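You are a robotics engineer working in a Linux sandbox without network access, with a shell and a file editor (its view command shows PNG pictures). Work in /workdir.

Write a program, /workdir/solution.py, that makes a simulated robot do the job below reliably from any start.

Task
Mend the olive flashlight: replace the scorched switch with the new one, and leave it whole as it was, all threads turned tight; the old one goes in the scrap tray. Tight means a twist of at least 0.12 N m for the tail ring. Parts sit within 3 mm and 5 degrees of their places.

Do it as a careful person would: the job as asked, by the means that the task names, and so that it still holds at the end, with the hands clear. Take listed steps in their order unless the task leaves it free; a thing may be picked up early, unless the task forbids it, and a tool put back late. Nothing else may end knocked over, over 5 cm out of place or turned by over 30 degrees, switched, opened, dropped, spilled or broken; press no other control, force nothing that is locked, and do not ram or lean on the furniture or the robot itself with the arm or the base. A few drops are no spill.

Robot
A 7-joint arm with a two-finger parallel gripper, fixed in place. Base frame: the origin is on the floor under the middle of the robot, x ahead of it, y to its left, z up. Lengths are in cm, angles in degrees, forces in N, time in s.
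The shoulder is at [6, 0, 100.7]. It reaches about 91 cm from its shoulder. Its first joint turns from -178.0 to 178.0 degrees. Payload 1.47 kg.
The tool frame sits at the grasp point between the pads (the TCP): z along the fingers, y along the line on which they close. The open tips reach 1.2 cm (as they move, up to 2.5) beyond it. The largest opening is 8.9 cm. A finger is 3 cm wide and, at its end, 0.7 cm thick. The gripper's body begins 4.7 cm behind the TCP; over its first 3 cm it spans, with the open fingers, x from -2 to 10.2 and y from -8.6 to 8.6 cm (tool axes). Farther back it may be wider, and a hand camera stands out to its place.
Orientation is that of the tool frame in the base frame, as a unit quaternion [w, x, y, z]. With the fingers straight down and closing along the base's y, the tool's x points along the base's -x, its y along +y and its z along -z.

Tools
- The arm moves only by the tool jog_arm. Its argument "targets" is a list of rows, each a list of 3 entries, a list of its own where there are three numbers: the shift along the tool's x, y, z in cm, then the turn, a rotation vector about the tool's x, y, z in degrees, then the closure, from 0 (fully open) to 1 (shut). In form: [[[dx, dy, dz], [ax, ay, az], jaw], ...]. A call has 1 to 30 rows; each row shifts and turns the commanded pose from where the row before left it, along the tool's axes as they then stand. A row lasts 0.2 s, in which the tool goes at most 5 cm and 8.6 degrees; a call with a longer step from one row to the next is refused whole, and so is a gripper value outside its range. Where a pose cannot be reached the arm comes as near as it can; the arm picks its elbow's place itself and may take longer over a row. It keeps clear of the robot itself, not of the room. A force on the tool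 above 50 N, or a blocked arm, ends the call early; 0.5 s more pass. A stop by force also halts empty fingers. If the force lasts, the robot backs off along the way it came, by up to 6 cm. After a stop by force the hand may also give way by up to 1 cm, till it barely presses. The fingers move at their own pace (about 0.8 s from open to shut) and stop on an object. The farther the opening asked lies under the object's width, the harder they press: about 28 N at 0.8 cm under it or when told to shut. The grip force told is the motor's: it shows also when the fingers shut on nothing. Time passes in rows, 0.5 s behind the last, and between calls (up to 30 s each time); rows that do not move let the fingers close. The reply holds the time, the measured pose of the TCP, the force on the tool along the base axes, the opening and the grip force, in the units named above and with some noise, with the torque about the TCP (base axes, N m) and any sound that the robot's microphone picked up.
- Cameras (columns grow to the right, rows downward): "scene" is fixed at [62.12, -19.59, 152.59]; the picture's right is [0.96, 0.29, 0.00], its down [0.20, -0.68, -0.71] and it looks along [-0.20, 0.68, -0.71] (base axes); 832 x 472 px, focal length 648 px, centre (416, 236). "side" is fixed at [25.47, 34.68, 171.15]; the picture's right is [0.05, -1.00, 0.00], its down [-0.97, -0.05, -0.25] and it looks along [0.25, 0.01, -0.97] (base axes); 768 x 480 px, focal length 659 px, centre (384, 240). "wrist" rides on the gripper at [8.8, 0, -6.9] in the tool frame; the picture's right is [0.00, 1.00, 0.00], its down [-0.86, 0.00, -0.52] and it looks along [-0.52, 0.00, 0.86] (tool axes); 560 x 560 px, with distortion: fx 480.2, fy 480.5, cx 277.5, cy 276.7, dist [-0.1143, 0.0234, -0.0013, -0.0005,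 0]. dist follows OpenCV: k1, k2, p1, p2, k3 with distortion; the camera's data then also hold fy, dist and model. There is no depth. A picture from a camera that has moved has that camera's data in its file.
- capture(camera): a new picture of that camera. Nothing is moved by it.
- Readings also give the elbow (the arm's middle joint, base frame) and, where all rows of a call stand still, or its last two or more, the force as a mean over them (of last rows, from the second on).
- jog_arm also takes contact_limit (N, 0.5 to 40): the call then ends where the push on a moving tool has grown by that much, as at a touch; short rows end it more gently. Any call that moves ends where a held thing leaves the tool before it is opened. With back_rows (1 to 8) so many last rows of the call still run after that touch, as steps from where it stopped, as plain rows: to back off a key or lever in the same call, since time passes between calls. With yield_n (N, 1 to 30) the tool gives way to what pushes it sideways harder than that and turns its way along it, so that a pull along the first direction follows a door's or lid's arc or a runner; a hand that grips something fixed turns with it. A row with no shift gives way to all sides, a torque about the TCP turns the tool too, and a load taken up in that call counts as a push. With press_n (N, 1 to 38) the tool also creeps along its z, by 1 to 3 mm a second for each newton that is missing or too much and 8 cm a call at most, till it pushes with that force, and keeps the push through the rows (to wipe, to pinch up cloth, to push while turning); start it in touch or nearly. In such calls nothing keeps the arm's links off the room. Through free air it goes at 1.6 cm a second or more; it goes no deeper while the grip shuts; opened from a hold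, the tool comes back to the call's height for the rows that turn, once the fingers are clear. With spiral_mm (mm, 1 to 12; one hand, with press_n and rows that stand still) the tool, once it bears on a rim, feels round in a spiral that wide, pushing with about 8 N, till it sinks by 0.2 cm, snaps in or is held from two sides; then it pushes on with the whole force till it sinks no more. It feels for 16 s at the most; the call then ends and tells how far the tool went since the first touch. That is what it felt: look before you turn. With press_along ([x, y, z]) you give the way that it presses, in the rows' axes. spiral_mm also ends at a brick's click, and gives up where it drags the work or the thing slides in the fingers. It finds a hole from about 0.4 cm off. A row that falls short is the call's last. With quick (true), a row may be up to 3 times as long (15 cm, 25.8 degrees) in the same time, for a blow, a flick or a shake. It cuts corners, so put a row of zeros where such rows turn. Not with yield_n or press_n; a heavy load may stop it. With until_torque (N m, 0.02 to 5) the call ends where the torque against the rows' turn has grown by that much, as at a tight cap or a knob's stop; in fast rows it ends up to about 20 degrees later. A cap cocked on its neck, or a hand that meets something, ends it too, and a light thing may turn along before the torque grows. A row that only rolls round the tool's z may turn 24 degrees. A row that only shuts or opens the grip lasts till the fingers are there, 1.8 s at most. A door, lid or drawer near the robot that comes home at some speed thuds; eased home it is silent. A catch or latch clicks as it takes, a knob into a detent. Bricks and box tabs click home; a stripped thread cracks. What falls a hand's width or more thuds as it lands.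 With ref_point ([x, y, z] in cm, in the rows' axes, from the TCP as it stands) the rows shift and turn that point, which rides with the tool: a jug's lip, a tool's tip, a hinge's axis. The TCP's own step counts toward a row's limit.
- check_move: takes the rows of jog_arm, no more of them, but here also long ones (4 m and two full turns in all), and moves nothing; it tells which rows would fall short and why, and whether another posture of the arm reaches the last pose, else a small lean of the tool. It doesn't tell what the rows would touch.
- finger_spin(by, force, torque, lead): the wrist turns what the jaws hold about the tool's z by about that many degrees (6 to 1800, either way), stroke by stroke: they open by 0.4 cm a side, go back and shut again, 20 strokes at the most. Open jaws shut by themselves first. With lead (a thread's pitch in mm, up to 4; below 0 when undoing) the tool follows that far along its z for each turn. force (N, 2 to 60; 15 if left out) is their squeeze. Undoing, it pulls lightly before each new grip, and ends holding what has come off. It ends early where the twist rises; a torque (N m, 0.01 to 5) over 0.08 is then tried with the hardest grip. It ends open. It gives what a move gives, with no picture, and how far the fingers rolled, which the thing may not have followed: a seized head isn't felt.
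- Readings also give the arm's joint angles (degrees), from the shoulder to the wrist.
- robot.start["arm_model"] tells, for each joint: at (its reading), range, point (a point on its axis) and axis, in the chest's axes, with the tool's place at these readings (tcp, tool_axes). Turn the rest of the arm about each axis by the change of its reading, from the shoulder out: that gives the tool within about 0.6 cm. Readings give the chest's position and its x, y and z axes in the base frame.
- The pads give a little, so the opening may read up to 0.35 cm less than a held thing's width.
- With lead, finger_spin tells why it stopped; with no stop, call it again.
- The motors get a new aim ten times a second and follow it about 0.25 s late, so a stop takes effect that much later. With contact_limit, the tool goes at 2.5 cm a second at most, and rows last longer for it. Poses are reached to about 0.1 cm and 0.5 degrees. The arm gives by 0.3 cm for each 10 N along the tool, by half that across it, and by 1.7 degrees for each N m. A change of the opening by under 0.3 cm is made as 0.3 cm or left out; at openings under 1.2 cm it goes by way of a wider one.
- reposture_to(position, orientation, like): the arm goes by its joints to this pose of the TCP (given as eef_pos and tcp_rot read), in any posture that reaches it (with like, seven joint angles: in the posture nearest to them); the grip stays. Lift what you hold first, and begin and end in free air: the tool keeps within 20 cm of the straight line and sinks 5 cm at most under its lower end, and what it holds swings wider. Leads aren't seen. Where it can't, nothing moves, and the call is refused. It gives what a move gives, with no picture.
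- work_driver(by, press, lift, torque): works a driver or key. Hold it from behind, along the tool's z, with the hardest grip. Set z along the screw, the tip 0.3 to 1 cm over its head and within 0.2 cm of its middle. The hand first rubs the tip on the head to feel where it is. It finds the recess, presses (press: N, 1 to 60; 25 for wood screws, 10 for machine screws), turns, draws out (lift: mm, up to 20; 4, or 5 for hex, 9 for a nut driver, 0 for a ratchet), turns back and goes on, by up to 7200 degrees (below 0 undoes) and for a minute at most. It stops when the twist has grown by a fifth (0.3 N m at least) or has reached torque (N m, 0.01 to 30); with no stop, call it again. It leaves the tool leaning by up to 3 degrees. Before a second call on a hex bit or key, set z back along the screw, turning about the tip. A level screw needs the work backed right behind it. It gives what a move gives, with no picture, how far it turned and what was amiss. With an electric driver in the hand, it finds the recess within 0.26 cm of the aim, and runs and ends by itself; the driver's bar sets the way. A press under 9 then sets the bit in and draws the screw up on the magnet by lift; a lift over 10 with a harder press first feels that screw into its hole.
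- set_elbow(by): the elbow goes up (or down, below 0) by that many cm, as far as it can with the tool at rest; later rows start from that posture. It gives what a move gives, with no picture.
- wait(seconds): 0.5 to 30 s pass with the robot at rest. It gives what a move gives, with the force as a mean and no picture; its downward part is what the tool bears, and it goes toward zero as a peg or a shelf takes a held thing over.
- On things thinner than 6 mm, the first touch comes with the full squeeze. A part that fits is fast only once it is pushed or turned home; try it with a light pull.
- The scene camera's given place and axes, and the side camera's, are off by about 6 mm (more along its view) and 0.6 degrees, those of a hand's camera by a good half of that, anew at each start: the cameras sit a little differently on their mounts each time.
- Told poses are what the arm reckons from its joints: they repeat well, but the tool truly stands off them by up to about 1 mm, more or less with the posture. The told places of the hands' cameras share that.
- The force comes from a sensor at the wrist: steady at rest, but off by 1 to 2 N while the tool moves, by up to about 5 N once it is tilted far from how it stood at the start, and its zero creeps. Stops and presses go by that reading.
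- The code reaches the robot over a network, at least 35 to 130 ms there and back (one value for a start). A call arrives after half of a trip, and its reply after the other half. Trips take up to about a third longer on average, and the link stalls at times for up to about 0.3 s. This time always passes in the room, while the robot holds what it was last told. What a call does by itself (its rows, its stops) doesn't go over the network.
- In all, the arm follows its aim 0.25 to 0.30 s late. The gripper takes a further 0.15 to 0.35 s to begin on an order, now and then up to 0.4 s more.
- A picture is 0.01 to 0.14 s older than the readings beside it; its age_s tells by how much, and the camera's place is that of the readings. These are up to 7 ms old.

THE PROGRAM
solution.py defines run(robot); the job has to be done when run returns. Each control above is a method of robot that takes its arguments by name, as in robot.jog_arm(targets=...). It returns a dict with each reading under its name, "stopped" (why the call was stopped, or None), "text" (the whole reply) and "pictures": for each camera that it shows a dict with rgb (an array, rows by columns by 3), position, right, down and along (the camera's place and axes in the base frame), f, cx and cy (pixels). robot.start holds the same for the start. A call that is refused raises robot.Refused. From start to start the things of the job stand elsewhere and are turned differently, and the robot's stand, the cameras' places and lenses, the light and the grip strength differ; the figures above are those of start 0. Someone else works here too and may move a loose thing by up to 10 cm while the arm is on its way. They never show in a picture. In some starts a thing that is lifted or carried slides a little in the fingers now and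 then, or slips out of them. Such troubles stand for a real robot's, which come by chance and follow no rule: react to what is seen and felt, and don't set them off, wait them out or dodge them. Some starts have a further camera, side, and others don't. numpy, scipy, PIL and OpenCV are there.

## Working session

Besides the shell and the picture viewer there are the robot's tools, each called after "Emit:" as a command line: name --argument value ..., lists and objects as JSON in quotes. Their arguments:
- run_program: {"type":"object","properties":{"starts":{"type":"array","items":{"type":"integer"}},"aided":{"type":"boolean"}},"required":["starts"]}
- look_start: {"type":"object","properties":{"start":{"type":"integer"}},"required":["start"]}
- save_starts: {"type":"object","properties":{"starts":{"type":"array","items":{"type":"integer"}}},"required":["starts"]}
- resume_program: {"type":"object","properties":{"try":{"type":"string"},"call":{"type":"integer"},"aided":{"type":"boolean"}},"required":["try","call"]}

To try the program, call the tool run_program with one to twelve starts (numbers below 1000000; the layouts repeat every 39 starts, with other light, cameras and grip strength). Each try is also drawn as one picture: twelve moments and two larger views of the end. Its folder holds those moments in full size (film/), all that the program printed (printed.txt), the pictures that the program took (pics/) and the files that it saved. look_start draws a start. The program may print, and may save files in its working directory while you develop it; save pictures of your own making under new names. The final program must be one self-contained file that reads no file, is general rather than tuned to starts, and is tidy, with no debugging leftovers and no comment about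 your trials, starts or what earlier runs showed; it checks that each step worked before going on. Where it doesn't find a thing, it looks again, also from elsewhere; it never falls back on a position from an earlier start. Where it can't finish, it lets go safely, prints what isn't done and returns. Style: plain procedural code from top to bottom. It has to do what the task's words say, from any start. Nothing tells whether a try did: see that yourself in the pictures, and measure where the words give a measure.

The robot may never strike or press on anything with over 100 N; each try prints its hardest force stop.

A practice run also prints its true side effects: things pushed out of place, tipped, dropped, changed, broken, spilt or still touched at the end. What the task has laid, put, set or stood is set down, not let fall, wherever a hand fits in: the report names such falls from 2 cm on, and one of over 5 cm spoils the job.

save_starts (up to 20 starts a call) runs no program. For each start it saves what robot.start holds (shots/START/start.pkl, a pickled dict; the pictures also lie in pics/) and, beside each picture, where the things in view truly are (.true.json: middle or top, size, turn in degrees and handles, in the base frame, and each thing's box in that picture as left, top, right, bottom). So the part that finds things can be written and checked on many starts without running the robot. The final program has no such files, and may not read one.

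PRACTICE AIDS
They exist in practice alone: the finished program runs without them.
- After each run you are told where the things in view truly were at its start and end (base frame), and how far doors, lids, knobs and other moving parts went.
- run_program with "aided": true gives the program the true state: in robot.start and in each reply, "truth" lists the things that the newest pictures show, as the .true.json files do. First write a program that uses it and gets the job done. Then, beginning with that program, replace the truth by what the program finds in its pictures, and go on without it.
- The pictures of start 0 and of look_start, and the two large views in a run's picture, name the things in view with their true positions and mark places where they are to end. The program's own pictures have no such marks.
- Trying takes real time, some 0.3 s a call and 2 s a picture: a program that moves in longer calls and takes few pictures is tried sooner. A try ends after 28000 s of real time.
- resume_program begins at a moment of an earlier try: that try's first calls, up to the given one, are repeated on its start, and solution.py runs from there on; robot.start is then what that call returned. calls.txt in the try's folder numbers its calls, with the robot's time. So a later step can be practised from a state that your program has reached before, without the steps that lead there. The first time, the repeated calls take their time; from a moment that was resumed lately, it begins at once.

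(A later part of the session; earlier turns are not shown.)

```bash
cd /workdir; cut -c1-230 runs/013_start0/log.txt | head -108 | grep -v "^ *cheapest\|^ *load"; wc -l src/*
```

```text
 pic0 scene [ 36.66  28.21 116.54] op 8.88
 pic1 wrist [ 36.66  28.21 116.54] op 8.88
 pic2 side [ 36.66  28.21 116.54] op 8.88
 > find_flashlight (pic0,pic1,pic2) t 0.0 call 3
  pic3 wrist [ 50.67  38.61 112.5 ] op 8.88 |h boot [51.3, 38.6, 90.4] 0 |l ring [51.3, 38.6, 89.1] 0
  pic4 wrist [ 50.61  38.64 112.48] op 8.88 |h boot [51.3, 38.6, 90.4] 0 |l ring [51.3, 38.6, 89.1] 0
 > measure_flashlight t 5.5 call 7
  pic5 wrist [51.24 38.89 96.02] op 8.88 |h boot [51.3, 38.6, 90.4] 0 |l ring [51.3, 38.6, 89.1] 0
  pic6 wrist [51.21 38.88 96.05] op 8.88 |h boot [51.3, 38.6, 90.4] 0 |l ring [51.3, 38.6, 89.1] 0
  pic7 wrist [51.17 38.93 95.98] op 8.88 |h boot [51.3, 38.6, 90.4] 0 |l ring [51.3, 38.6, 89.1] 0
  fit measure_flashlight ((tail,[51.26 38.5  87.53],[-0.  0.  1.]),0.58,[-0.18  0.42  0.79 -0.   -0.   -0.  ])
  feel [51.26 38.5  90.13] 3 = True at [51.29 38.56 92.9 ] [0.0, -0.1, 0.5]
  touch_ring = 90.40
  fit measure_flashlight ((tail,[51.26 38.5  87.9 ],[-0.  0.  1.]),0.58,[-0.18  0.6   0.48 -0.   -0.   -0.  ])
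 > survey (pic5,pic6,pic7) t 25.8 call 19
  pic8 wrist [ 51.27  38.49 106.9 ] op 8.88 |h boot [51.3, 38.6, 90.4] 0 |l ring [51.3, 38.6, 89.1] 0
  pic9 wrist [ 51.24  38.49 106.87] op 8.88 |h boot [51.3, 38.6, 90.4] 0 |l ring [51.3, 38.6, 89.1] 0
  pic10 wrist [ 51.26  38.51 106.86] op 8.88 |h boot [51.3, 38.6, 90.4] 0 |l ring [51.3, 38.6, 89.1] 0
  pic11 wrist [ 51.24  38.49 106.89] op 8.88 |h boot [51.3, 38.6, 90.4] 0 |l ring [51.3, 38.6, 89.1] 0
  find_rectangle (pic5,pic6,pic7,pic8,pic9,pic10,pic11) 4 0.80 (9.60,9.60) = (arr,0.69)
  find_rectangle (pic5,pic6,pic7,pic8,pic9,pic10,pic11) 9 0.60 (10.40,15) = (arr,0.12)
  find_rectangle (pic5,pic6,pic7,pic8,pic9,pic10,pic11) 7 2.40 (10.30,12.30) = (arr,0.33)
  pic12 scene [ 51.24  38.49 106.89] op 8.88 |h boot [51.3, 38.6, 90.4] 0 |l ring [51.3, 38.6, 89.1] 0
  pic13 side [ 51.24  38.49 106.89] op 8.88 |h boot [51.3, 38.6, 90.4] 0 |l ring [51.3, 38.6, 89.1] 0
  find_part pic8 new switch = (0.54,(new switch,[43.46 48.97 76.69],[ 0.01 -0.01  1.  ]))
  find_part pic9 new switch = (0.61,(new switch,[43.53 48.8  76.69],[0.01 0.   1.  ]))
  find_part pic10 new switch = (0.00,None)
  find_part pic11 new switch = (0.00,None)
 > take_apart t 36.7 call 30
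  > unscrew_ring t 36.7 call 30
   pic14 wrist [51.25 38.53 96.4 ] op 5.0 |h boot [51.3, 38.6, 90.4] 0 |l ring [51.3, 38.6, 89.1] 0
   fit judged ((tail,[51.24 38.5  87.89],[0. 0. 1.]),0.56,[])
   hold (tail ring,[51.17 38.49 89.13],[0. 0. 1.]) = None held (tail ring,[-0.    0.    2.78],[ 0. -0. -1.])
   > park t 111.1 call 65
    pic15 wrist [46.1  49.23 98.86] op 3.6 |switch [43.6, 49.1, 77.7] 0 |l ring [46.2, 49.2, 97.3] 0
    free_spot pic15 = [49.38 49.13 76.7 ]
    feel [49.38 49.13 78.63] 2 = True at [49.37 49.09 79.52] [0.1, 0.2, 0.4]
    > release t 122.0 call 72
  pic16 wrist [51.24 38.49 96.48] op 5.0 |spacer [51.3, 38.6, 89.3] 0 |h boot [51.3, 38.6, 90.4] 0 |switch [51.3, 38.6, 88.9] 0
  top_of_stack pic16 (tail ring,boot,spacer,old switch,neck) tail ring = (0.71,(boot,[51.3  38.53 89.66],[-0.01  0.01  1.  ]))
  > take pic16 (boot,[51.3  38.53 89.66],[-0.01  0.01  1.  ]) t 127.5 call 77
   steadied pic16 (boot,[51.3  38.53 89.66],[-0.01  0.01  1.  ]) True = (boot,[51.29 38.55 89.68],[-0.  0.  1.])
   pic17 wrist [51.23 38.6  96.89] op 3.0 |spacer [51.3, 38.6, 89.3] 0 |h boot [51.3, 38.6, 90.4] 0 |switch [51.3, 38.6, 88.9] 0
   fit judged ((boot,[51.3  38.47 89.68],[-0.02  0.02  1.  ]),0.60,[])
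   steadied pic17 (boot,[51.3  38.47 89.68],[-0.02  0.02  1.  ]) True = (boot,[51.29 38.48 89.68],[-0.  0.  1.])
   hold (boot,[51.29 38.48 89.68],[-0.  0.  1.]) = None held (boot,[ 0.02 -0.    3.21],[-0. -0. -1.])
  > park t 140.9 call 88
   pic18 wrist [46.02 49.25 98.87] op 1.32 |switch [43.6, 49.1, 77.7] 0 |h boot [46.0, 49.3, 96.4] 0 |l ring [49.5, 49.0, 77.9] 0
   free_spot pic18 = [43.38 43.88 76.7 ]
   feel [43.38 43.88 79.11] 2 = True at [43.38 43.86 79.91] [0.1, -0.1, 0.3]
   > release t 150.1 call 94
 > take_apart t 152.3 call 96
  pic19 wrist [51.27 38.57 96.41] op 2.96 |spacer [51.3, 38.5, 89.3] 0 |switch [51.3, 38.5, 88.9] 0
  top_of_stack pic19 (tail ring,boot,spacer,old switch,neck) boot = (0.63,(spacer,[51.34 38.49 88.71],[ 0.   -0.01  1.  ]))
  > take pic19 (spacer,[51.34 38.49 88.71],[ 0.   -0.01  1.  ]) t 155.0 call 99
   steadied pic19 (spacer,[51.34 38.49 88.71],[ 0.   -0.01  1.  ]) True = (spacer,[51.35 38.48 88.7 ],[-0. -0.  1.])
   pic20 wrist [51.31 38.41 95.57] op 3.56 |spacer [51.3, 38.5, 89.3] 0 |switch [51.3, 38.5, 88.9] 0
   fit judged ((spacer,[51.28 38.5  88.7 ],[ 0.   -0.01  1.  ]),0.74,[])
   steadied pic20 (spacer,[51.28 38.5  88.7 ],[ 0.   -0.01  1.  ]) True = (spacer,[51.28 38.49 88.7 ],[ 0. -0.  1.])
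   hold (spacer,[51.28 38.49 88.7 ],[ 0. -0.  1.]) = None held (spacer,[ 0.06 -0.    2.94],[-0.  0. -1.])
  > park t 168.8 call 112
   pic21 wrist [46.02 49.23 98.81] op 2.32 |switch [43.6, 49.1, 77.7] 0 |spacer [45.9, 49.4, 96.5] 0 |h boot [43.4, 43.9, 77.4] 0 |l ring [49.5, 49.0, 77.9] 0
   free_spot pic21 = [39.88 48.88 76.7 ]
   feel [39.93 48.88 78.77] 2 = True at [39.89 48.82 79.56] [0.1, 0.2, 0.3]
   > release t 179.8 call 119
 > take_apart t 182.0 call 121
  pic22 wrist [51.35 38.46 96.37] op 3.6 |switch [51.3, 38.6, 88.9] 0
  top_of_stack pic22 (tail ring,boot,spacer,old switch,neck) spacer = (0.76,(old switch,[51.31 38.5  87.91],[-0. -0.  1.]))
  > take pic22 (old switch,[51.31 38.5  87.91],[-0. -0.  1.]) t 185.0 call 124
   steadied pic22 (old switch,[51.31 38.5  87.91],[-0. -0.  1.]) True = (old switch,[51.32 38.5  87.9 ],[-0. -0.  1.])
   pic23 wrist [51.35 38.52 95.6 ] op 2.8 |switch [51.3, 38.6, 88.9] 0
   fit judged ((old switch,[51.31 38.5  87.9 ],[-0.  0.  1.]),0.65,[])
   steadied pic23 (old switch,[51.31 38.5  87.9 ],[-0.  0.  1.]) True = (old switch,[51.31 38.5  87.9 ],[-0.  0.  1.])
   hold (old switch,[51.31 38.5  87.9 ],[-0.  0.  1.]) = None held (old switch,[0.02 0.   3.78],[-0. -0. -1.])
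  > bin_held t 199.6 call 137
   > find_tray t 199.6 call 137
    pic24 wrist [62.57 30.14 99.92] op 1.36 |switch [62.5, 30.2, 97.2] 0
    find_rectangle (pic24) 7 2.40 (10.30,12.30) = (arr,0.12)
   feel [62.91 29.89 79.48] 2 = True at [62.88 29.91 80.26] [0.1, 0.0, 0.3]
   > release t 209.8 call 144
 > take_apart t 211.9 call 146
  pic25 wrist [51.38 38.41 96.4 ] op 2.8
  top_of_stack pic25 (tail ring,boot,spacer,old switch,neck) old switch = (0.32,(spacer,[51.24 38.48 88.7 ],[-0.01  0.    1.  ]))
  pic26 wrist [51.24 38.54 96.39] op 2.8
 > recover what lies on top of the flashlight is unclear t 220.8 call 151
  PRINT what lies on top of the flashlight is unclear; looking again
 > take_apart t 224.6 call 153
  pic27 wrist [51.24 38.53 96.39] op 3.8
  top_of_stack pic27 (tail ring,boot,spacer,old switch,neck) old switch = (0.31,(neck,[51.28 38.51 87.89],[-0.01  0.01  1.  ]))
  pic28 wrist [51.3  38.48 96.43] op 3.8
   52 src/p0.py
  281 src/p1.py
  149 src/p2.py
  178 src/p3.py
  282 src/p4.py
  264 src/p5.py
 1206 total
```

```bash
cd /workdir && ls && wc -l src/*.py && cat dev/mk.sh && cat dev/debug.py && cat src/p0.py src/p1.py
```

```text
dev
log.txt
pics
runs
shots
solution.py
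src
start0
   52 src/p0.py
  281 src/p1.py
  149 src/p2.py
  178 src/p3.py
  282 src/p4.py
  264 src/p5.py
 1206 total
cd /workdir; cat src/p[0-9].py ${1:+dev/debug.py} $2 > solution.py; python3 -c "import solution" && wc -l solution.py


# ======== development logging
import builtins, pickle, functools, traceback
_f=open('log.txt','w'); np.set_printoptions(precision=2,suppress=True,linewidth=200); _n=[0]; _depth=[0]; _T={}; _pics=[]
def _fmt(x):
    if isinstance(x,SimpleNamespace): return f'pic{getattr(x,"n","")}'
    if isinstance(x,np.ndarray): return str(x) if x.size<=7 else (f'z{x[:,2]}y{x[:,1]}' if x.shape==(3,3) else 'arr')
    if isinstance(x,(tuple,list)): return '('+','.join(map(_fmt,x))+')' if len(x)<8 else 'list'
    if isinstance(x,float): return f'{x:.2f}'
    return getattr(x,'__name__',None) or str(x)[:60]
def _log(*a): builtins.print(' '*_depth[0],*a,file=_f,flush=True)
def print(*a): _log('PRINT',*a); builtins.print(state.reply['time_s'],*a)
def _wrap(name,enter=False):
    f=globals()[name]
    @functools.wraps(f)
    def g(*a,**k):
        if enter: _log('>',name,*map(_fmt,a),'t',state.reply['time_s'],'call',_n[0]); _depth[0]+=1
        try: r=f(*a,**k)
        finally: _depth[0]-=enter
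        if not enter: _log(name,*map(_fmt,a),'=',_fmt(r),*(('held',_fmt(state.held)) if name in('hold','check_hold') else ()),*(('at',pose()[0],state.reply['contact_force']) if name=='feel' else ()))
        return r
    globals()[name]=g
for _k in 'find_flashlight measure_flashlight survey find_tray locate take park bin_held put_in recover unscrew_ring take_apart scrap_old_switch put_together screw_ring_on release'.split(): _wrap(_k,True)
for _k in 'touch_ring find_part top_of_stack is_seated cheapest free_spot hold check_hold feel load find_rectangle steadied'.split(): _wrap(_k)
_fit=fit_outline
def fit_outline(*a,**k):
    import sys
    r=_fit(*a,**k); c=sys._getframe(1).f_code.co_name; c2=sys._getframe(2).f_code.co_name
    if c in('measure_flashlight','put_in') or c=='judged' and c2 in('take','unscrew_ring'): _log('fit',c,_fmt(r))
    return r
_picture=picture
def picture(camera='wrist'):
    p=_picture(camera); p.n=len(_pics); shot=_last[0]['pictures'][camera]
    T={t['name']:t for t in _last[0].get('truth') or []}
    _pics.append(dict(cam=camera,shot={**shot,'rgb':cv2.imencode('.png',shot['rgb'])[1]},pose=pose(),opening=state.reply['opening'],T=T,mount=state.mount,cast=state.casts[camera],held=state.held,
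        st={k:(np.packbits(v) if getattr(v,'dtype',0)==bool else v.astype('f2') if k=='clutter' else v.copy()) for k,v in vars(state).items() if k in('neck','corner','mat','tray','plate','clutter')}))
    _log(f'pic{p.n}',camera,pose()[0],'op',state.reply['opening'],*[f"|{n[-6:]} {t['centre']} {t['tilt']}" for n,t in T.items() if 'centre' in t and any(w in n for w in('switch','ring')) and 'solder' not in n and 'fan' not in n and np.hypot(*(np.array(t['centre'])-pose()[0])[:2])<6])
    return p
_last=[None]
class _Robot:
    def __init__(s,r): s.r=r; s.start=r.start; s.Refused=r.Refused
    def __getattr__(s,k):
        def f(**a):
            _n[0]+=1
            try: r=getattr(s.r,k)(**a)
            except s.r.Refused as e: _log('REFUSED',k,str(e)[:300]); raise
            _last[0]=r
            if k!='capture':
                if r['stopped'] and 'changed by as much' not in r['stopped'] or k=='finger_spin': _log('STOP',k,r['time_s'],r['eef_pos'],r['stopped'],r.get('fingers rolled'),r['moment'])
                for l in r['text'].split('\n'):
                    if 'heard' in l: _log('SOUND',r['time_s'],l)
            return r
        return f
_run=run
def run(robot):
    try: _run(_Robot(robot))
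    except Exception: _log(traceback.format_exc()); builtins.print(traceback.format_exc()[-600:])
    pickle.dump(_pics,open('pics.pkl','wb'))
"""Mends the olive flashlight: ring, boot and spacer off, switches exchanged, all put back and tightened.

Lengths are in cm. The parts are solids of revolution, so each is found by fitting its outline to pictures.
A body is (shape, foot, axis): the shape's name, the middle of its lower end and its unit axis.
"""
from types import SimpleNamespace

import cv2
import numpy as np
from scipy.spatial.transform import Rotation

UP = np.array([0.0, 0.0, 1.0])
WIDEST = 8.9

# Colours as log(red / green) and log(blue / green), with their spreads.
NOTHING, OTHER, DARK, WOOD, WHITE, OLIVE, ORANGE, RED, GOLD, BLUE = range(10)
HUES = {WOOD: (0.13, -0.27, 0.045, 0.06), WHITE: (0.02, -0.05, 0.06, 0.07), OLIVE: (-0.06, -0.55, 0.08, 0.13),
        ORANGE: (0.64, -0.78, 0.11, 0.19), RED: (0.83, -0.08, 0.18, 0.1), GOLD: (0.27, -0.66, 0.08, 0.13),
        BLUE: (-0.42, 0.24, 0.13, 0.1)}

# Shapes as coaxial pieces: low, high, outer radius below, outer radius above, inner radius, colour.
SHAPES = {
    "tail ring": [(0.05, 2.35, 1.79, 1.79, 1.52, OLIVE), (2.35, 2.5, 1.79, 1.64, 0.86, OLIVE)],
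    "boot": [(0, 0.28, 0.68, 0.68, 0.38, ORANGE), (0.28, 0.42, 1.16, 1.16, 0, ORANGE), (0.42, 1.38, 0.79, 0.73, 0, ORANGE)],
    "spacer": [(0.07, 1.13, 1.15, 1.15, 0.74, WHITE)],
    "new switch": [(0, 0.6, 0.55, 0.55, 0, OTHER), (0.6, 0.8, 1.17, 1.17, 1.0, GOLD), (0.6, 0.8, 1.0, 1.0, 0, RED),
                   (0.8, 1.71, 0.69, 0.69, 0, WHITE), (1.71, 2.07, 0.21, 0.21, 0, DARK)],
    "old switch": [(0, 0.6, 0.55, 0.55, 0, OTHER), (0.6, 0.8, 1.17, 1.17, 1.0, GOLD), (0.6, 0.8, 1.0, 1.0, 0, OTHER),
                   (0.8, 1.71, 0.69, 0.69, 0, DARK), (1.71, 2.07, 0.21, 0.21, 0, DARK)],
    "neck": [(-0.07, 0.85, 1.46, 1.46, 1.29, OTHER), (0.3, 0.63, 1.29, 1.29, 0.88, OTHER)],
    "tail": [(0, 2.35, 1.79, 1.79, 0, OLIVE), (2.35, 2.5, 1.79, 1.64, 0, OLIVE), (2.5, 3.12, 0.77, 0.74, 0, ORANGE)],
    "nest": [(0, 0.8, 1.0, 1.0, 0.6, WHITE)],
}

# The tilts at which a loose part can lie, and the height of its foot over the neck's when it is in its seat.
RESTS = {"tail ring": (0, 90, 180), "boot": (0, 30, 90, 115, 180), "spacer": (0, 90), "nest": (0,),
         "new switch": (0, 33, 118, 145), "old switch": (0, 33, 118, 145)}
SEATS = {"neck": 0.0, "tail": 0.0, "old switch": 0.0, "new switch": 0.0, "spacer": 0.8, "boot": 1.78, "tail ring": 0.5}

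# How far over a part's foot the finger tips end, the opening that they come with, and the one that they close to.
GRIPS = {"tail ring": (0.35, 5.0, 2.8), "boot": (0.7, 3.0, 1.0), "spacer": (0.35, 3.6, 1.6),
         "old switch": (1.15, 2.8, 0.7), "new switch": (1.15, 2.8, 0.7)}
PITCH, TORQUE = 0.15, 0.25

# Heights over the bench, and the sides of the flat things on it.
NECK_HEIGHT, SOCKET_HEIGHT, PLATE_HEIGHT, MAT_HEIGHT, TRAY_FLOOR, TRAY_RIM = 11.8, 2.6, 0.8, 0.6, 0.4, 2.4
PLATE_SIDES, MAT_SIDES, TRAY_SIDES = (9.6, 9.6), (10.4, 15), (10.3, 12.3)
CELL, CELLS = 0.25, 360

state = SimpleNamespace()


# ---------------------------------------------------------------- geometry

def unit(vector):
    return np.asarray(vector, float) / max(np.linalg.norm(vector), 1e-9)


def turn(rotvec):
    return Rotation.from_rotvec(rotvec).as_matrix()


def rotvec_of(rotation):
    return Rotation.from_matrix(rotation).as_rotvec()


def degrees_between(a, b):
    return np.degrees(np.arccos(np.clip(a @ b, -1, 1)))


def heading(degrees):
    return np.array([np.cos(np.radians(degrees)), np.sin(np.radians(degrees)), 0.0])


def frame_of(axis):
    side = unit(np.cross((0, 1, 0) if abs(axis[2]) > 0.9 else UP, axis))
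    return np.column_stack([side, np.cross(axis, side), axis])


def length_of(shape):
    return SHAPES[shape][-1][1]


def middle_of(body):
    shape, foot, axis = body
    return foot + axis * length_of(shape) / 2


def depth_below_middle(shape, axis):
    """How far the lowest point of a part lies under its middle."""
    corners = np.array([c for low, high, below, above, *_ in SHAPES[shape] for c in ((below, low), (above, high))])
    return np.max(corners[:, 0] * np.hypot(axis[0], axis[1]) - (corners[:, 1] - length_of(shape) / 2) * axis[2])


def tip_reach(opening):
    """How far the finger tips stand beyond the TCP."""
    return float(np.interp(opening, [0, 1.5, 3, 4, 5, 7, WIDEST], [2.42, 2.52, 2.48, 2.4, 2.28, 1.85, 1.23]))


# ---------------------------------------------------------------- pictures

def hue_of(rgb):
    logs = np.log(rgb + 8)
    return logs[..., ::2] - logs[..., 1:2]


def colour_cast(rgb):
    """A camera's colour cast, read off the wood of the bench."""
    pixels = cv2.blur(np.asarray(rgb, np.float32), (3, 3))[::4, ::4].reshape(-1, 3)
    hues = hue_of(pixels[(pixels.max(1) > 70) & (pixels.max(1) < 245)]) - (0.13, -0.255)
    cast = np.zeros(2)
    for radius in (0.2, 0.13, 0.09):
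        near = np.linalg.norm(hues - cast, axis=1) < radius
        cast = np.median(hues[near], 0) if near.any() else cast
    return cast.astype(np.float32)


def read_picture(shot, cast):
    """A picture with its camera model, its colour labels and the channels in which edges are sought."""
    rgb = cv2.GaussianBlur(np.asarray(shot["rgb"], np.float32), (0, 0), 0.7)
    hue = hue_of(rgb) - cast
    misfit = np.stack([((hue[..., 0] - r) / dr) ** 2 + ((hue[..., 1] - b) / db) ** 2 for r, b, dr, db in HUES.values()])
    labels = np.where(misfit.min(0) < 8, np.array(list(HUES))[misfit.argmin(0)], OTHER).astype(np.uint8)
    labels[(rgb.max(2) < 55) & np.isin(labels, (OTHER, WOOD, WHITE))] = DARK
    mixed = cv2.transform(rgb, np.array([[1 / 3, 1 / 3, 1 / 3], [0.9, -0.9, 0], [0.45, 0.45, -0.9]]))
    return SimpleNamespace(labels=labels, mixed=mixed, eye=np.array(shot["position"], float),
                           axes=np.column_stack([shot["right"], shot["down"], shot["along"]]),
                           focal=np.array([shot["f"], shot.get("fy", shot["f"])]),
                           centre=np.array([shot["cx"], shot["cy"]]), dist=shot.get("dist", np.zeros(5)))


def remounted(pic, mount):
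    """The picture with its camera shifted and turned about the camera's own axes."""
    return SimpleNamespace(**{**vars(pic), "eye": pic.eye + pic.axes @ mount[:3], "axes": pic.axes @ turn(mount[3:])})


def project(pic, points):
    p = (points - pic.eye) @ pic.axes
    x, y = (np.clip(p[..., i] / np.maximum(p[..., 2], 0.01), -1.2, 1.2) for i in (0, 1))
    k1, k2, p1, p2, k3 = pic.dist
    r2 = x * x + y * y
    gain = 1 + r2 * (k1 + r2 * (k2 + r2 * k3))
    u = x * gain + 2 * p1 * x * y + p2 * (r2 + 2 * x * x)
    v = y * gain + 2 * p2 * x * y + p1 * (r2 + 2 * y * y)
    return np.stack([u, v], -1) * pic.focal + pic.centre


def ray_of(pic, pixel):
    flat = cv2.undistortPoints(np.reshape((pixel - pic.centre) / pic.focal, (1, 1, 2)), np.eye(3), pic.dist)
    return unit(pic.axes @ (*flat.ravel(), 1))


def blanked(pic, *solids):
    """The picture with convex solids, each given by its corners, marked as showing nothing."""
    labels = pic.labels.copy()
    for corners in solids:
        cv2.fillConvexPoly(labels, cv2.convexHull(np.rint(project(pic, corners)).astype(np.int32)), NOTHING)
    return SimpleNamespace(**{**vars(pic), "labels": labels})


def finger_solids(place, axes, opening):
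    gap, tip = opening / 2 - 0.04, tip_reach(opening) + 0.12
    return [place + np.array([(x, side * (gap + y), z) for x in (-1.55, 1.62) for y in widths
                              for z in (-4, -2, front)]) @ axes.T
            for side in (-1, 1) for widths, front in (((0, 0.95), tip), ((0, 1.5), tip - 1.3), ((0.3, 3), tip - 3))]


def solid_round(foot, axis, rims):
    """Corners of a round solid with the given (radius, height) rims."""
    return np.array([foot + frame_of(axis) @ (radius * heading(angle) + height * UP)
                     for radius, height in rims for angle in range(0, 360, 20)])


def labels_at(pic, points):
    """The colour label at which each point shows; NOTHING outside the picture."""
    u, v = np.moveaxis(np.rint(project(pic, points)).astype(int), -1, 0)
    rows, columns = pic.labels.shape
    seen = (u > 2) & (v > 2) & (u < columns - 3) & (v < rows - 3)
    return np.where(seen, pic.labels[np.clip(v, 0, rows - 1), np.clip(u, 0, columns - 1)], NOTHING)


# ---------------------------------------------------------------- fitting shapes to pictures

def section_of(pieces):
    """A shape's half section as a raster of colours, 0.02 cm a cell, from 0.2 cm under its foot."""
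    height, radius = np.mgrid[-0.19:3.4:0.02, 0.01:2:0.02]
    section = np.zeros(height.shape, np.uint8)
    for low, high, below, above, inner, colour in pieces:
        outer = np.interp(height, (low, high), (below, above))
        section[(height > low) & (height < high) & (radius > inner) & (radius < outer)] = colour
    return section


SECTIONS = {shape: section_of(pieces) for shape, pieces in SHAPES.items()}
CORES = {shape: cv2.erode(section, np.ones((3, 3))) for shape, section in SECTIONS.items()}


def trace(body, points, eye, sections, start):
    """The colour of the body on each line from a point towards the eye, counted from start cm along it."""
    shape, foot, axis = body
    ways = (eye - points) / np.linalg.norm(eye - points, axis=1, keepdims=True)
    along = ((middle_of(body) - points) * ways).sum(1)[:, None] + np.arange(2.3, -2.3, -0.06)
    p, d = (points - foot) @ frame_of(axis), ways @ frame_of(axis)
    x, y, z = (p[:, i, None] + along * d[:, i, None] for i in range(3))
    rows, columns = sections[shape].shape
    hits = sections[shape][np.clip((z + 0.2) * 50, 0, rows - 1).astype(int),
                           np.minimum(np.hypot(x, y) * 50, columns - 1).astype(int)] * (along > start)
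    return hits[np.arange(len(points)), (hits > 0).argmax(1)]


def outline(body, pic, others):
    """Points and tangents of those rims and flanks of a body that the picture can show."""
    shape, foot, axis = body
    frame = frame_of(axis)
    eye = (pic.eye - foot) @ frame
    rims, rows = set(), []
    for low, high, below, above, inner, _ in SHAPES[shape]:
        rims |= {(below, low), (above, high), (inner, low), (inner, high)}
        if np.hypot(eye[0], eye[1]) > below:
            for angle in np.arctan2(eye[1], eye[0]) + np.array([-1, 1]) * np.arccos(below / np.hypot(eye[0], eye[1])):
                rows += [(below + (above - below) * (h - low) / (high - low), angle, h, 1)
                         for h in np.arange(low + 0.1, high - 0.06, 0.15)]
    for radius, height in sorted(rims):
        rows += [(radius, angle, height, 0) for angle in np.linspace(0, 2 * np.pi, int(radius * 40), endpoint=False)]
    radius, angle, height, flank = np.array(rows).T
    points = foot + np.column_stack([radius * np.cos(angle), radius * np.sin(angle), height]) @ frame.T
    tangents = np.column_stack([-np.sin(angle) * (1 - flank), np.cos(angle) * (1 - flank), flank]) @ frame.T
    seen = np.flatnonzero(labels_at(pic, points) != NOTHING)
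    for screen in (body, *others):
        seen = seen[trace(screen, points[seen], pic.eye, CORES, 0.02) == NOTHING]
    cells = np.floor(project(pic, points[seen]) / pic.focal * np.linalg.norm(eye) / 0.09) @ (1, 10000)
    seen = seen[np.unique(cells, return_index=True)[1]]
    return points[seen], tangents[seen]


def nearest_edges(pic, points, tangents, span):
    """For each outline point the edge found across it within span pixels: place, normal and strength."""
    pixels = project(pic, points)
    along = project(pic, points + 0.01 * tangents) - pixels
    along /= np.linalg.norm(along, axis=1, keepdims=True) + 1e-9
    normals = along[:, ::-1] * (1, -1)
    steps = np.arange(-np.ceil(span) - 2, np.ceil(span) + 2.1, 0.5)
    left, profile, right = (
        cv2.remap(pic.mixed, ((pixels + aside * along)[:, None] + steps[:, None] * normals[:, None]).astype(np.float32),
                  None, cv2.INTER_LINEAR, borderMode=cv2.BORDER_REPLICATE) for aside in (-1, 0, 1))
    slope = np.linalg.norm(profile[:, 2:] - profile[:, :-2], axis=2)
    before, middle, after, steps = slope[:, :-2], slope[:, 1:-1], slope[:, 2:], steps[2:-2]
    grain = (0.04 * (profile[:, 2:-2, 0] + 30)) ** 2 + ((right - left)[:, 2:-2] ** 2).sum(2)
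    strength = middle ** 2 / (middle ** 2 + grain) * (middle >= before) * (middle >= after)
    best = np.arange(len(points)), (strength * np.exp(-0.5 * (steps / (0.6 * span)) ** 2)).argmax(1)
    peak = (after - before)[best] / (2 * (2 * middle - before - after)[best] + 1e-6)
    return pixels + (steps[best[1]] + 0.5 * np.clip(peak, -0.5, 0.5))[:, None] * normals, normals, strength[best]


def fit_outline(pics, body, spread, others=(), spans=(0.25, 0.18, 0.12, 0.08, 0.05, 0.05)):
    """Moves a body onto the edges in the pictures.

    spread holds how far it may plausibly move: x, y, z, two tilts, and optionally six for the camera's mount.
    Returns the body, the share of its outline that lies on edges, and the correction of the mount.
    """
    shape, foot, axis = body
    middle, sides = middle_of(body), frame_of(axis)[:, :2]
    spread = np.array(spread, float)
    change = np.zeros(len(spread))

    def carry(points, by):
        return middle + by[:3] + (points - middle) @ turn(sides @ by[3:5]).T

    def seen_from(pic, by):
        return remounted(pic, by[5:]) if len(by) > 5 else pic

    def misses(by):
        return np.concatenate([((project(seen_from(pic, by), carry(points, by)) - edges) * normals).sum(1)
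                               for pic, points, edges, normals, _, _ in matches])

    for span in spans:
        rotation, matches = turn(sides @ change[3:5]), []
        for pic in pics:
            view = seen_from(pic, change)
            points, tangents = outline((shape, carry(foot, change), rotation @ axis), view, others)
            if len(points) >= 12:
                pixels = max(1.5, span * pic.focal[0] / np.linalg.norm(middle - pic.eye))
                matches.append((pic, middle + (points - middle - change[:3]) @ rotation,
                                *nearest_edges(view, points, tangents, pixels), np.full(len(points), 0.4 * pixels)))
        if not matches:
            return body, 0.0, np.zeros(6)
        strength, scale = (np.concatenate([match[i] for match in matches]) for i in (4, 5))
        miss, step = misses(change), np.zeros(len(change))
        slopes = np.column_stack([(misses(change + nudge) - miss) / 1e-4 for nudge in 1e-4 * np.eye(len(change))])
        for _ in range(4):
            weighted = slopes.T * 0.1 * strength / (1 + ((miss + slopes @ step) / scale) ** 2)
            step = -np.linalg.solve(weighted @ slopes + np.diag(spread ** -2), weighted @ miss + change / spread ** 2)
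        change = change + step
    backing = strength * np.exp(-0.5 * (miss + slopes @ step) ** 2)
    around = np.concatenate([edges - edges.mean(0) for _, _, edges, *_ in matches])
    sectors = np.floor(np.arctan2(*around.T) / np.pi * 3)
    support = np.mean([np.sqrt(backing[sectors == sector].mean()) for sector in set(sectors)]) ** 2
    return (shape, carry(foot, change), turn(sides @ change[3:5]) @ axis), support, change[5:]


def match_colours(pic, body, reach=0.0, others=()):
    """Slides a body across the view, by up to reach cm, to where its colours show best.

    Returns the shift, a score (own colours found, less those that go on outside the outline) and the share in view.
    """
    middle = middle_of(body)
    across = frame_of(unit(pic.eye - middle))[:, :2]
    half, slack = int(max(SHAPES[body[0]][0][2], 1.3) / 0.12) + 8, int(reach / 0.12)
    steps = 0.12 * np.arange(-half - slack, half + slack + 1)
    grid = middle + np.stack(np.meshgrid(steps, steps), -1) @ across.T
    seen = labels_at(pic, grid)
    for other in others:
        if (other[1] - middle) @ (pic.eye - middle) > 0:
            seen[trace(other, grid.reshape(-1, 3), pic.eye, SECTIONS, 0).reshape(seen.shape) != NOTHING] = NOTHING
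    inner = grid[slack:len(steps) - slack, slack:len(steps) - slack]
    model = trace(body, inner.reshape(-1, 3), pic.eye, SECTIONS, -9).reshape(inner.shape[:2])
    border = (cv2.dilate(model, np.ones((9, 9))) > 0) & (cv2.dilate(model, np.ones((3, 3))) == 0)

    def overlap(image, template):
        return cv2.matchTemplate(image.astype(np.float32), template.astype(np.float32), cv2.TM_CCORR)

    colours = [colour for colour in np.unique(model) if colour > OTHER]
    score = np.zeros((2 * slack + 1,) * 2)
    for colour in colours:
        inside = overlap(seen == colour, model == colour) / (overlap(seen != NOTHING, model == colour) + 3)
        outside = overlap(seen == colour, border) / (overlap(seen != NOTHING, border) + 3)
        score += (inside - outside) * np.sqrt((model == colour).sum())
    score /= sum(np.sqrt((model == colour).sum()) for colour in colours) + 1e-9
    row, column = np.unravel_index(score.argmax(), score.shape)
    shown = overlap(seen != NOTHING, model != NOTHING)[row, column] / (model != NOTHING).sum()
    return across @ (column - slack, row - slack) * 0.12, score.max(), shown
```

```bash
cd /workdir && cat src/p2.py src/p3.py
```

```text
# ---------------------------------------------------------------- the arm

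class Trouble(Exception):
    """The job cannot be carried on."""


class Mishap(Exception):
    """A step went wrong in a way that a fresh look and another try can mend."""


def note(reply):
    """Keeps the newest readings, and notices when the held part is gone."""
    state.reply = reply
    if state.held and (reply["opening"] < state.opening + 0.12 or "left the tool" in (reply["stopped"] or "")):
        shape = state.held[0]
        state.held, state.last_seen[shape] = None, pose()[0]
        raise Mishap(f"the {shape} slipped from the fingers")
    return reply


def pose():
    return np.array(state.reply["eef_pos"], float), Rotation.from_quat(np.roll(state.reply["tcp_rot"], -1)).as_matrix()


def pointing(way, azimuth):
    """Tool axes with z along way, tipped there from straight down with x towards the azimuth."""
    level = np.column_stack([heading(azimuth), heading(azimuth - 90), -UP])
    return turn(unit(np.cross(-UP, way)) * np.radians(degrees_between(-UP, way))) @ level


def bearing(point):
    return np.degrees(np.arctan2(point[1] - state.shoulder[1], point[0] - state.shoulder[0]))


def roll_for(place, axes):
    """About where the last joint stands at a pose."""
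    return (bearing(place - 25 * axes[:, 2]) - np.degrees(np.arctan2(axes[1, 1], axes[0, 1])) + 90) % 360 - 180


def read_arm_model(start):
    model, origin, axes = start["arm_model"], np.array(start["chest position"]), np.array(start["chest axes"])
    state.pivots = origin + np.array(model["point"] + [model["tcp"]]) @ axes
    state.hinges = np.array([unit(axis) for axis in model["axis"]]) @ axes
    state.rest, state.rest_axes = np.array(model["at"]), (np.array(model["tool_axes"]) @ axes).T
    state.limits, state.shoulder = np.array(model["range"]), state.pivots[0]


def arm_at(joints):
    """The joints' points with the TCP last, their axes, and the tool's axes."""
    rotation, points, hinges = np.eye(3), [state.pivots[0]], []
    for i, own in enumerate(turn(state.hinges * np.radians(joints - state.rest)[:, None])):
        hinges.append(rotation @ state.hinges[i])
        rotation = rotation @ own
        points.append(points[-1] + rotation @ (state.pivots[i + 1] - state.pivots[i]))
    return np.array(points), np.array(hinges), rotation @ state.rest_axes


def joints_for(place, axes):
    """Joint angles with the elbow up that reach the pose with room to spare, or None."""
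    joints = np.array([bearing(place - 25 * axes[:, 2]), 20, 0, 90, 0, 70, roll_for(place, axes)])
    free = [0, 1, 3, 4, 5, 6]
    for _ in range(25):
        points, hinges, reached = arm_at(joints)
        miss = np.r_[place - points[-1], 30 * rotvec_of(axes @ reached.T)]
        if np.linalg.norm(miss) < 0.02:
            inside = (joints > state.limits[:, 0] + 10).all() and (joints < state.limits[:, 1] - 10).all()
            return joints if inside and joints[3] > 24 and joints[5] > 12 else None
        slopes = np.c_[np.cross(hinges, points[-1] - points[:-1]), 30 * hinges][free]
        step = np.degrees(np.linalg.solve(slopes @ slopes.T + np.eye(6), slopes @ miss))
        joints[free] += step / max(1, np.abs(step).max() / 25)
    return None


def closure():
    return float(np.clip(1 - state.opening / WIDEST, 0, 1))


def grip(opening):
    state.opening = opening
    return note(state.robot.jog_arm(targets=[[[0, 0, 0], [0, 0, 0], closure()]]))["opening"]


def move(place, axes=None, step=2.5, **limits):
    """Moves the tool in a straight line; tells whether it got there."""
    start, start_axes = pose()
    axes = start_axes if axes is None else axes
    rotvec = rotvec_of(start_axes.T @ axes)
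    count = int(max(np.linalg.norm(place - start) / step, np.degrees(np.linalg.norm(rotvec)) / 8)) + 1
    rows = [[((place - start) / count @ start_axes @ turn(rotvec * i / count)).tolist(),
             np.degrees(rotvec / count).tolist(), closure()] for i in range(count)]
    for first in range(0, count, 30):
        if note(state.robot.jog_arm(targets=rows[first:first + 30], **limits))["stopped"]:
            return False
    return np.linalg.norm(pose()[0] - place) < 0.3


def settle(place, axes):
    """Moves to a nearby pose and trims off what is left."""
    for _ in range(3):
        arrived = move(place, axes, step=1.5, contact_limit=10)
        if not arrived or np.linalg.norm(pose()[0] - place) < 0.035:
            break
    return arrived


def feel(place, force):
    """Creeps towards a place; tells whether something was touched on the way."""
    return not move(place, step=0.1, contact_limit=force)


def roll(degrees, rise=0.0):
    """Turns the tool about its own axis, clockwise as seen from above, while it rises evenly."""
    count = int(np.ceil(abs(degrees) / 20))
    rows = [[[0, 0, -rise / count], [0, 0, degrees / count], closure()]] * count
    return not note(state.robot.jog_arm(targets=rows))["stopped"]


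def load():
    """The upward force on the resting tool."""
    return note(state.robot.wait(seconds=0.5))["mean force"][2]


def aloft(place):
    return np.array([place[0], place[1], max(place[2], state.neck[2] + 8.5)])


def rise():
    place = pose()[0]
    if aloft(place)[2] - place[2] > 0.5 and not move(aloft(place)):
        move(aloft(pose()[0] - 6 * heading(bearing(place))))


def travel(place, axes):
    """Goes up over the flashlight's height, across by the joints with the elbow up, and down to a pose."""
    rise()
    joints = joints_for(aloft(place), axes)
    if joints is None:
        raise Mishap("a pose is out of reach")
    if np.abs(joints - state.reply["joint angles"]).max() > 1:
        quaternion = np.roll(Rotation.from_matrix(axes).as_quat(), 1)
        try:
            note(state.robot.reposture_to(position=aloft(place).tolist(), orientation=quaternion.tolist(),
                                          like=joints.tolist()))
        except state.robot.Refused:
            move(aloft(place), axes)
    if np.linalg.norm(pose()[0] - aloft(place)) > 1 or aloft(place)[2] > place[2] and not move(place, axes):
        raise Mishap("the arm did not get where it was sent")


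# ---------------------------------------------------------------- the map of the bench

def map_points(height, every=1):
    """The map's cells as points at a height over the bench."""
    steps = (np.arange(0, CELLS, every) + every / 2) * CELL
    x, y = np.meshgrid(state.corner[0] + steps, state.corner[1] + steps, indexing="ij")
    return np.stack([x, y, np.full(x.shape, state.corner[2] + height)], -1)


def cells_of(points):
    cells = np.clip(((points[..., :2] - state.corner[:2]) / CELL).astype(int), 0, CELLS - 1)
    return cells[..., 0], cells[..., 1]


def disc(radius):
    return cv2.getStructuringElement(cv2.MORPH_ELLIPSE, (2 * round(radius / CELL) + 1,) * 2)


def distance_from(point):
    return np.linalg.norm(map_points(0)[..., :2] - point[:2], axis=-1)


def depth_in(mask):
    return cv2.distanceTransform(mask.astype(np.uint8), cv2.DIST_L2, 5) * CELL


def on_floor(point):
    return np.array([point[0], point[1], state.floor[cells_of(point)]])


def without_flashlight(pic):
    return blanked(pic, solid_round(state.neck, UP, ((2.75, SOCKET_HEIGHT - NECK_HEIGHT), (2.75, -7.5))),
                   solid_round(state.neck, UP, ((2.1, -8), (2.1, 2.6), (1, 3.4))))


def find_rectangle(pics, colour, height, sides, within=35):
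    """The cells of the patch of one colour that comes nearest to the given sides, and by how much it misses them."""
    labels = np.array([labels_at(without_flashlight(pic), map_points(height)) for pic in pics])
    patches = (labels == colour).sum(0) > 0.5 * (labels != NOTHING).sum(0)
    patches = (patches & (distance_from(state.neck) < within)).astype(np.uint8)
    cells, least = np.zeros(patches.shape, np.uint8), np.inf
    for contour in cv2.findContours(cv2.morphologyEx(patches, cv2.MORPH_OPEN, disc(0.5)), cv2.RETR_EXTERNAL,
                                    cv2.CHAIN_APPROX_SIMPLE)[0]:
        box = cv2.minAreaRect(contour)
        miss = np.abs((np.sort(box[1]) + 1) * CELL - sides).max()
        if miss < least and min(box[1]) * CELL > 3:
            cells, least = cv2.fillConvexPoly(0 * cells, np.rint(cv2.boxPoints(box)).astype(np.int32), 1), miss
    return cells > 0, least


def carve_clutter(pics):
    """Heights of what stands on the bench: each column ends where the bare bench shows through it."""
    bare = cv2.dilate((state.mat | state.tray | state.plate).astype(np.uint8), disc(1.5)) > 0
    solid, heights = np.ones((CELLS // 3,) * 2, bool), np.zeros((CELLS // 3,) * 2, np.float32)
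    pics = [without_flashlight(pic) for pic in pics]
    for pic in pics:
        mottled = cv2.morphologyEx(pic.labels, cv2.MORPH_GRADIENT, np.ones((5, 5))) > 0
        pic.labels[mottled & (cv2.erode(pic.labels, np.ones((5, 5))) != NOTHING)] = OTHER
    for height in np.arange(0, 17, 1.5):
        points, clear, seen = map_points(height, 3), 0, 0
        for pic in pics:
            labels = labels_at(pic, points)
            behind = points + (points - pic.eye) * height / (pic.eye[2] - points[0, 0, 2])
            clear = clear + ((labels == WOOD) | bare[cells_of(behind)] & np.isin(labels, (WHITE, RED, BLUE)))
            seen = seen + (labels != NOTHING)
        solid &= clear < np.clip(0.45 * seen, 1, 2)
        heights[solid] = height + 1.5
    heights = cv2.morphologyEx(heights, cv2.MORPH_OPEN, np.ones((3, 3)))
    heights[cv2.dilate(heights, np.ones((7, 7))) < 5] = 0
    heights = cv2.dilate(cv2.resize(heights, (CELLS, CELLS), interpolation=cv2.INTER_NEAREST), disc(0.75))
    return heights * (~bare & (distance_from(state.neck) > 7))


def draw_map():
    """Works out what parts can rest on, and what the hand has to keep off."""
    radius = distance_from(state.neck)
    floor = np.select([radius < 3.5, state.plate, state.tray, state.mat],
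                      [SOCKET_HEIGHT, PLATE_HEIGHT, TRAY_FLOOR, MAT_HEIGHT])
    fixed = np.select([radius < 1.7, radius < 2.6, state.tray & (depth_in(state.tray) < 1)],
                      [NECK_HEIGHT + 0.9, 4.5, TRAY_RIM])
    state.floor = state.corner[2] + floor
    state.heights = state.corner[2] + np.maximum.reduce([floor, fixed, state.clutter])


def loose_things(pic, body=None):
    """The cells in which a picture shows something lying about, apart from the given body."""
    pic = without_flashlight(pic)
    if body:
        radius = max(piece[2] for piece in SHAPES[body[0]]) + 0.3
        pic = blanked(pic, solid_round(body[1], body[2], ((radius, -0.2), (radius, length_of(body[0]) + 0.2))))
    labels = labels_at(pic, map_points(MAT_HEIGHT))
    odd = ~np.isin(labels, (NOTHING, WOOD, BLUE))
    for cells, colour in ((state.plate, WHITE), (state.tray, RED)):
        odd &= (labels != colour) | (cv2.dilate(cells.astype(np.uint8), disc(1.5)) == 0)
    odd = cv2.morphologyEx(odd.astype(np.uint8), cv2.MORPH_OPEN, np.ones((2, 2)))
    return cv2.morphologyEx(cv2.morphologyEx(odd, cv2.MORPH_CLOSE, disc(0.75)), cv2.MORPH_OPEN, disc(0.5)) > 0


# ---------------------------------------------------------------- finding things in pictures

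def spot_tail(pic):
    """The ray to an orange button ringed with olive, and a rough range along it; None if none shows."""
    count, blobs, stats, centres = cv2.connectedComponentsWithStats((pic.labels == ORANGE).astype(np.uint8))
    best, found = 0.45, None
    for i in range(1, count):
        radius = np.sqrt(stats[i, cv2.CC_STAT_AREA] / np.pi) + 0.5
        around = np.rint([centres[i] + (1.45 * radius + 1) * heading(angle)[:2] for angle in range(0, 360, 10)])
        u, v = np.clip(around.astype(int), 0, np.array(blobs.shape[::-1]) - 1).T
        share = np.mean(pic.labels[v, u] == OLIVE)
        if radius > 3 and share > best:
            best, found = share, (pic.eye, ray_of(pic, centres[i]), 0.85 * pic.focal[0] / radius)
    return found


def meeting_point(sightings):
    """The point that agrees best with some (eye, ray, rough range) sightings."""
    weights = [np.eye(3) - np.outer(ray, ray) * (1 - (8 / reach) ** 2) for _, ray, reach in sightings]
    return np.linalg.solve(sum(weights), sum(w @ (eye + ray * reach) for w, (eye, ray, reach) in zip(weights, sightings)))


def judged(pics, body, spread, others=()):
    """A body fitted to pictures, with a score from 0 to 1 for its edges and colours."""
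    body, support, _ = fit_outline(pics, body, spread, others)
    _, colours, shown = match_colours(pics[-1], body, others=others)
    return (0.6 * support + 0.4 * colours) * min(1, shown / 0.85), body


def axes_at(tilts):
    return [UP * np.cos(np.radians(tilt)) + heading(azimuth) * np.sin(np.radians(tilt))
            for tilt in tilts for azimuth in (range(0, 360, 30) if tilt % 180 else (0,))]


def best_pose(pic, shape, ground, tilts, rise=0.12):
    """Tries the ways in which a part can lie near a point of the ground; returns the best score and body."""
    tries = []
    for axis in axes_at(tilts):
        middle = ground + UP * depth_below_middle(shape, axis)
        shift, score, _ = match_colours(pic, (shape, middle - axis * length_of(shape) / 2, axis), 1.0)
        way = middle + shift - pic.eye
        middle = pic.eye + way * (middle[2] - pic.eye[2]) / way[2]
        tries.append((score + 0.1 * (abs(axis[2]) > 0.99), (shape, middle - axis * length_of(shape) / 2, axis)))
    tries.sort(key=lambda entry: -entry[0])
    if tries[0][0] < 0.15:
        return 0.0, tries[0][1]
    return max((judged([pic], body, (0.3, 0.3, rise, 0.12, 0.12)) for _, body in tries[:5]), key=lambda entry: entry[0])


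def patches_like(pic, shape):
    """Points of the bench where a part's colours show in a patch of its size, best first."""
    points = map_points(0)
    points[..., 2] = state.floor + 0.9
    labels, radius = labels_at(pic, points), max(piece[2] for piece in SHAPES[shape])
    inner, outer = (disc(r) / disc(r).sum() for r in (radius, 2 * radius))
    response = np.zeros(labels.shape, np.float32)
    for colour in {piece[5] for piece in SHAPES[shape]} - {OTHER}:
        mask = (labels == colour).astype(np.float32)
        response += np.maximum(cv2.filter2D(mask, -1, inner) - 1.7 * cv2.filter2D(mask, -1, outer), 0)
    response[state.clutter > 0] = 0
    found = []
    while len(found) < 6 and response.max() > 0.06:
        found.append(on_floor(points[np.unravel_index(response.argmax(), response.shape)]))
        response[distance_from(found[-1]) < 2] = 0
    return found


def find_part(pic, shape):
    """The best score and body of a part lying in view, where no other kind of thing fits better."""
    pic, best = without_flashlight(pic), (0.0, None)
    for ground in patches_like(pic, shape):
        score, body = best_pose(pic, shape, ground, RESTS[shape])
        if score > max(best[0], 0.35) and all(best_pose(pic, rival, ground, RESTS[rival])[0] < score
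                                              for rival in RESTS if rival != shape):
            best = score, body
        if best[0] > 0.65:
            break
    return best
```

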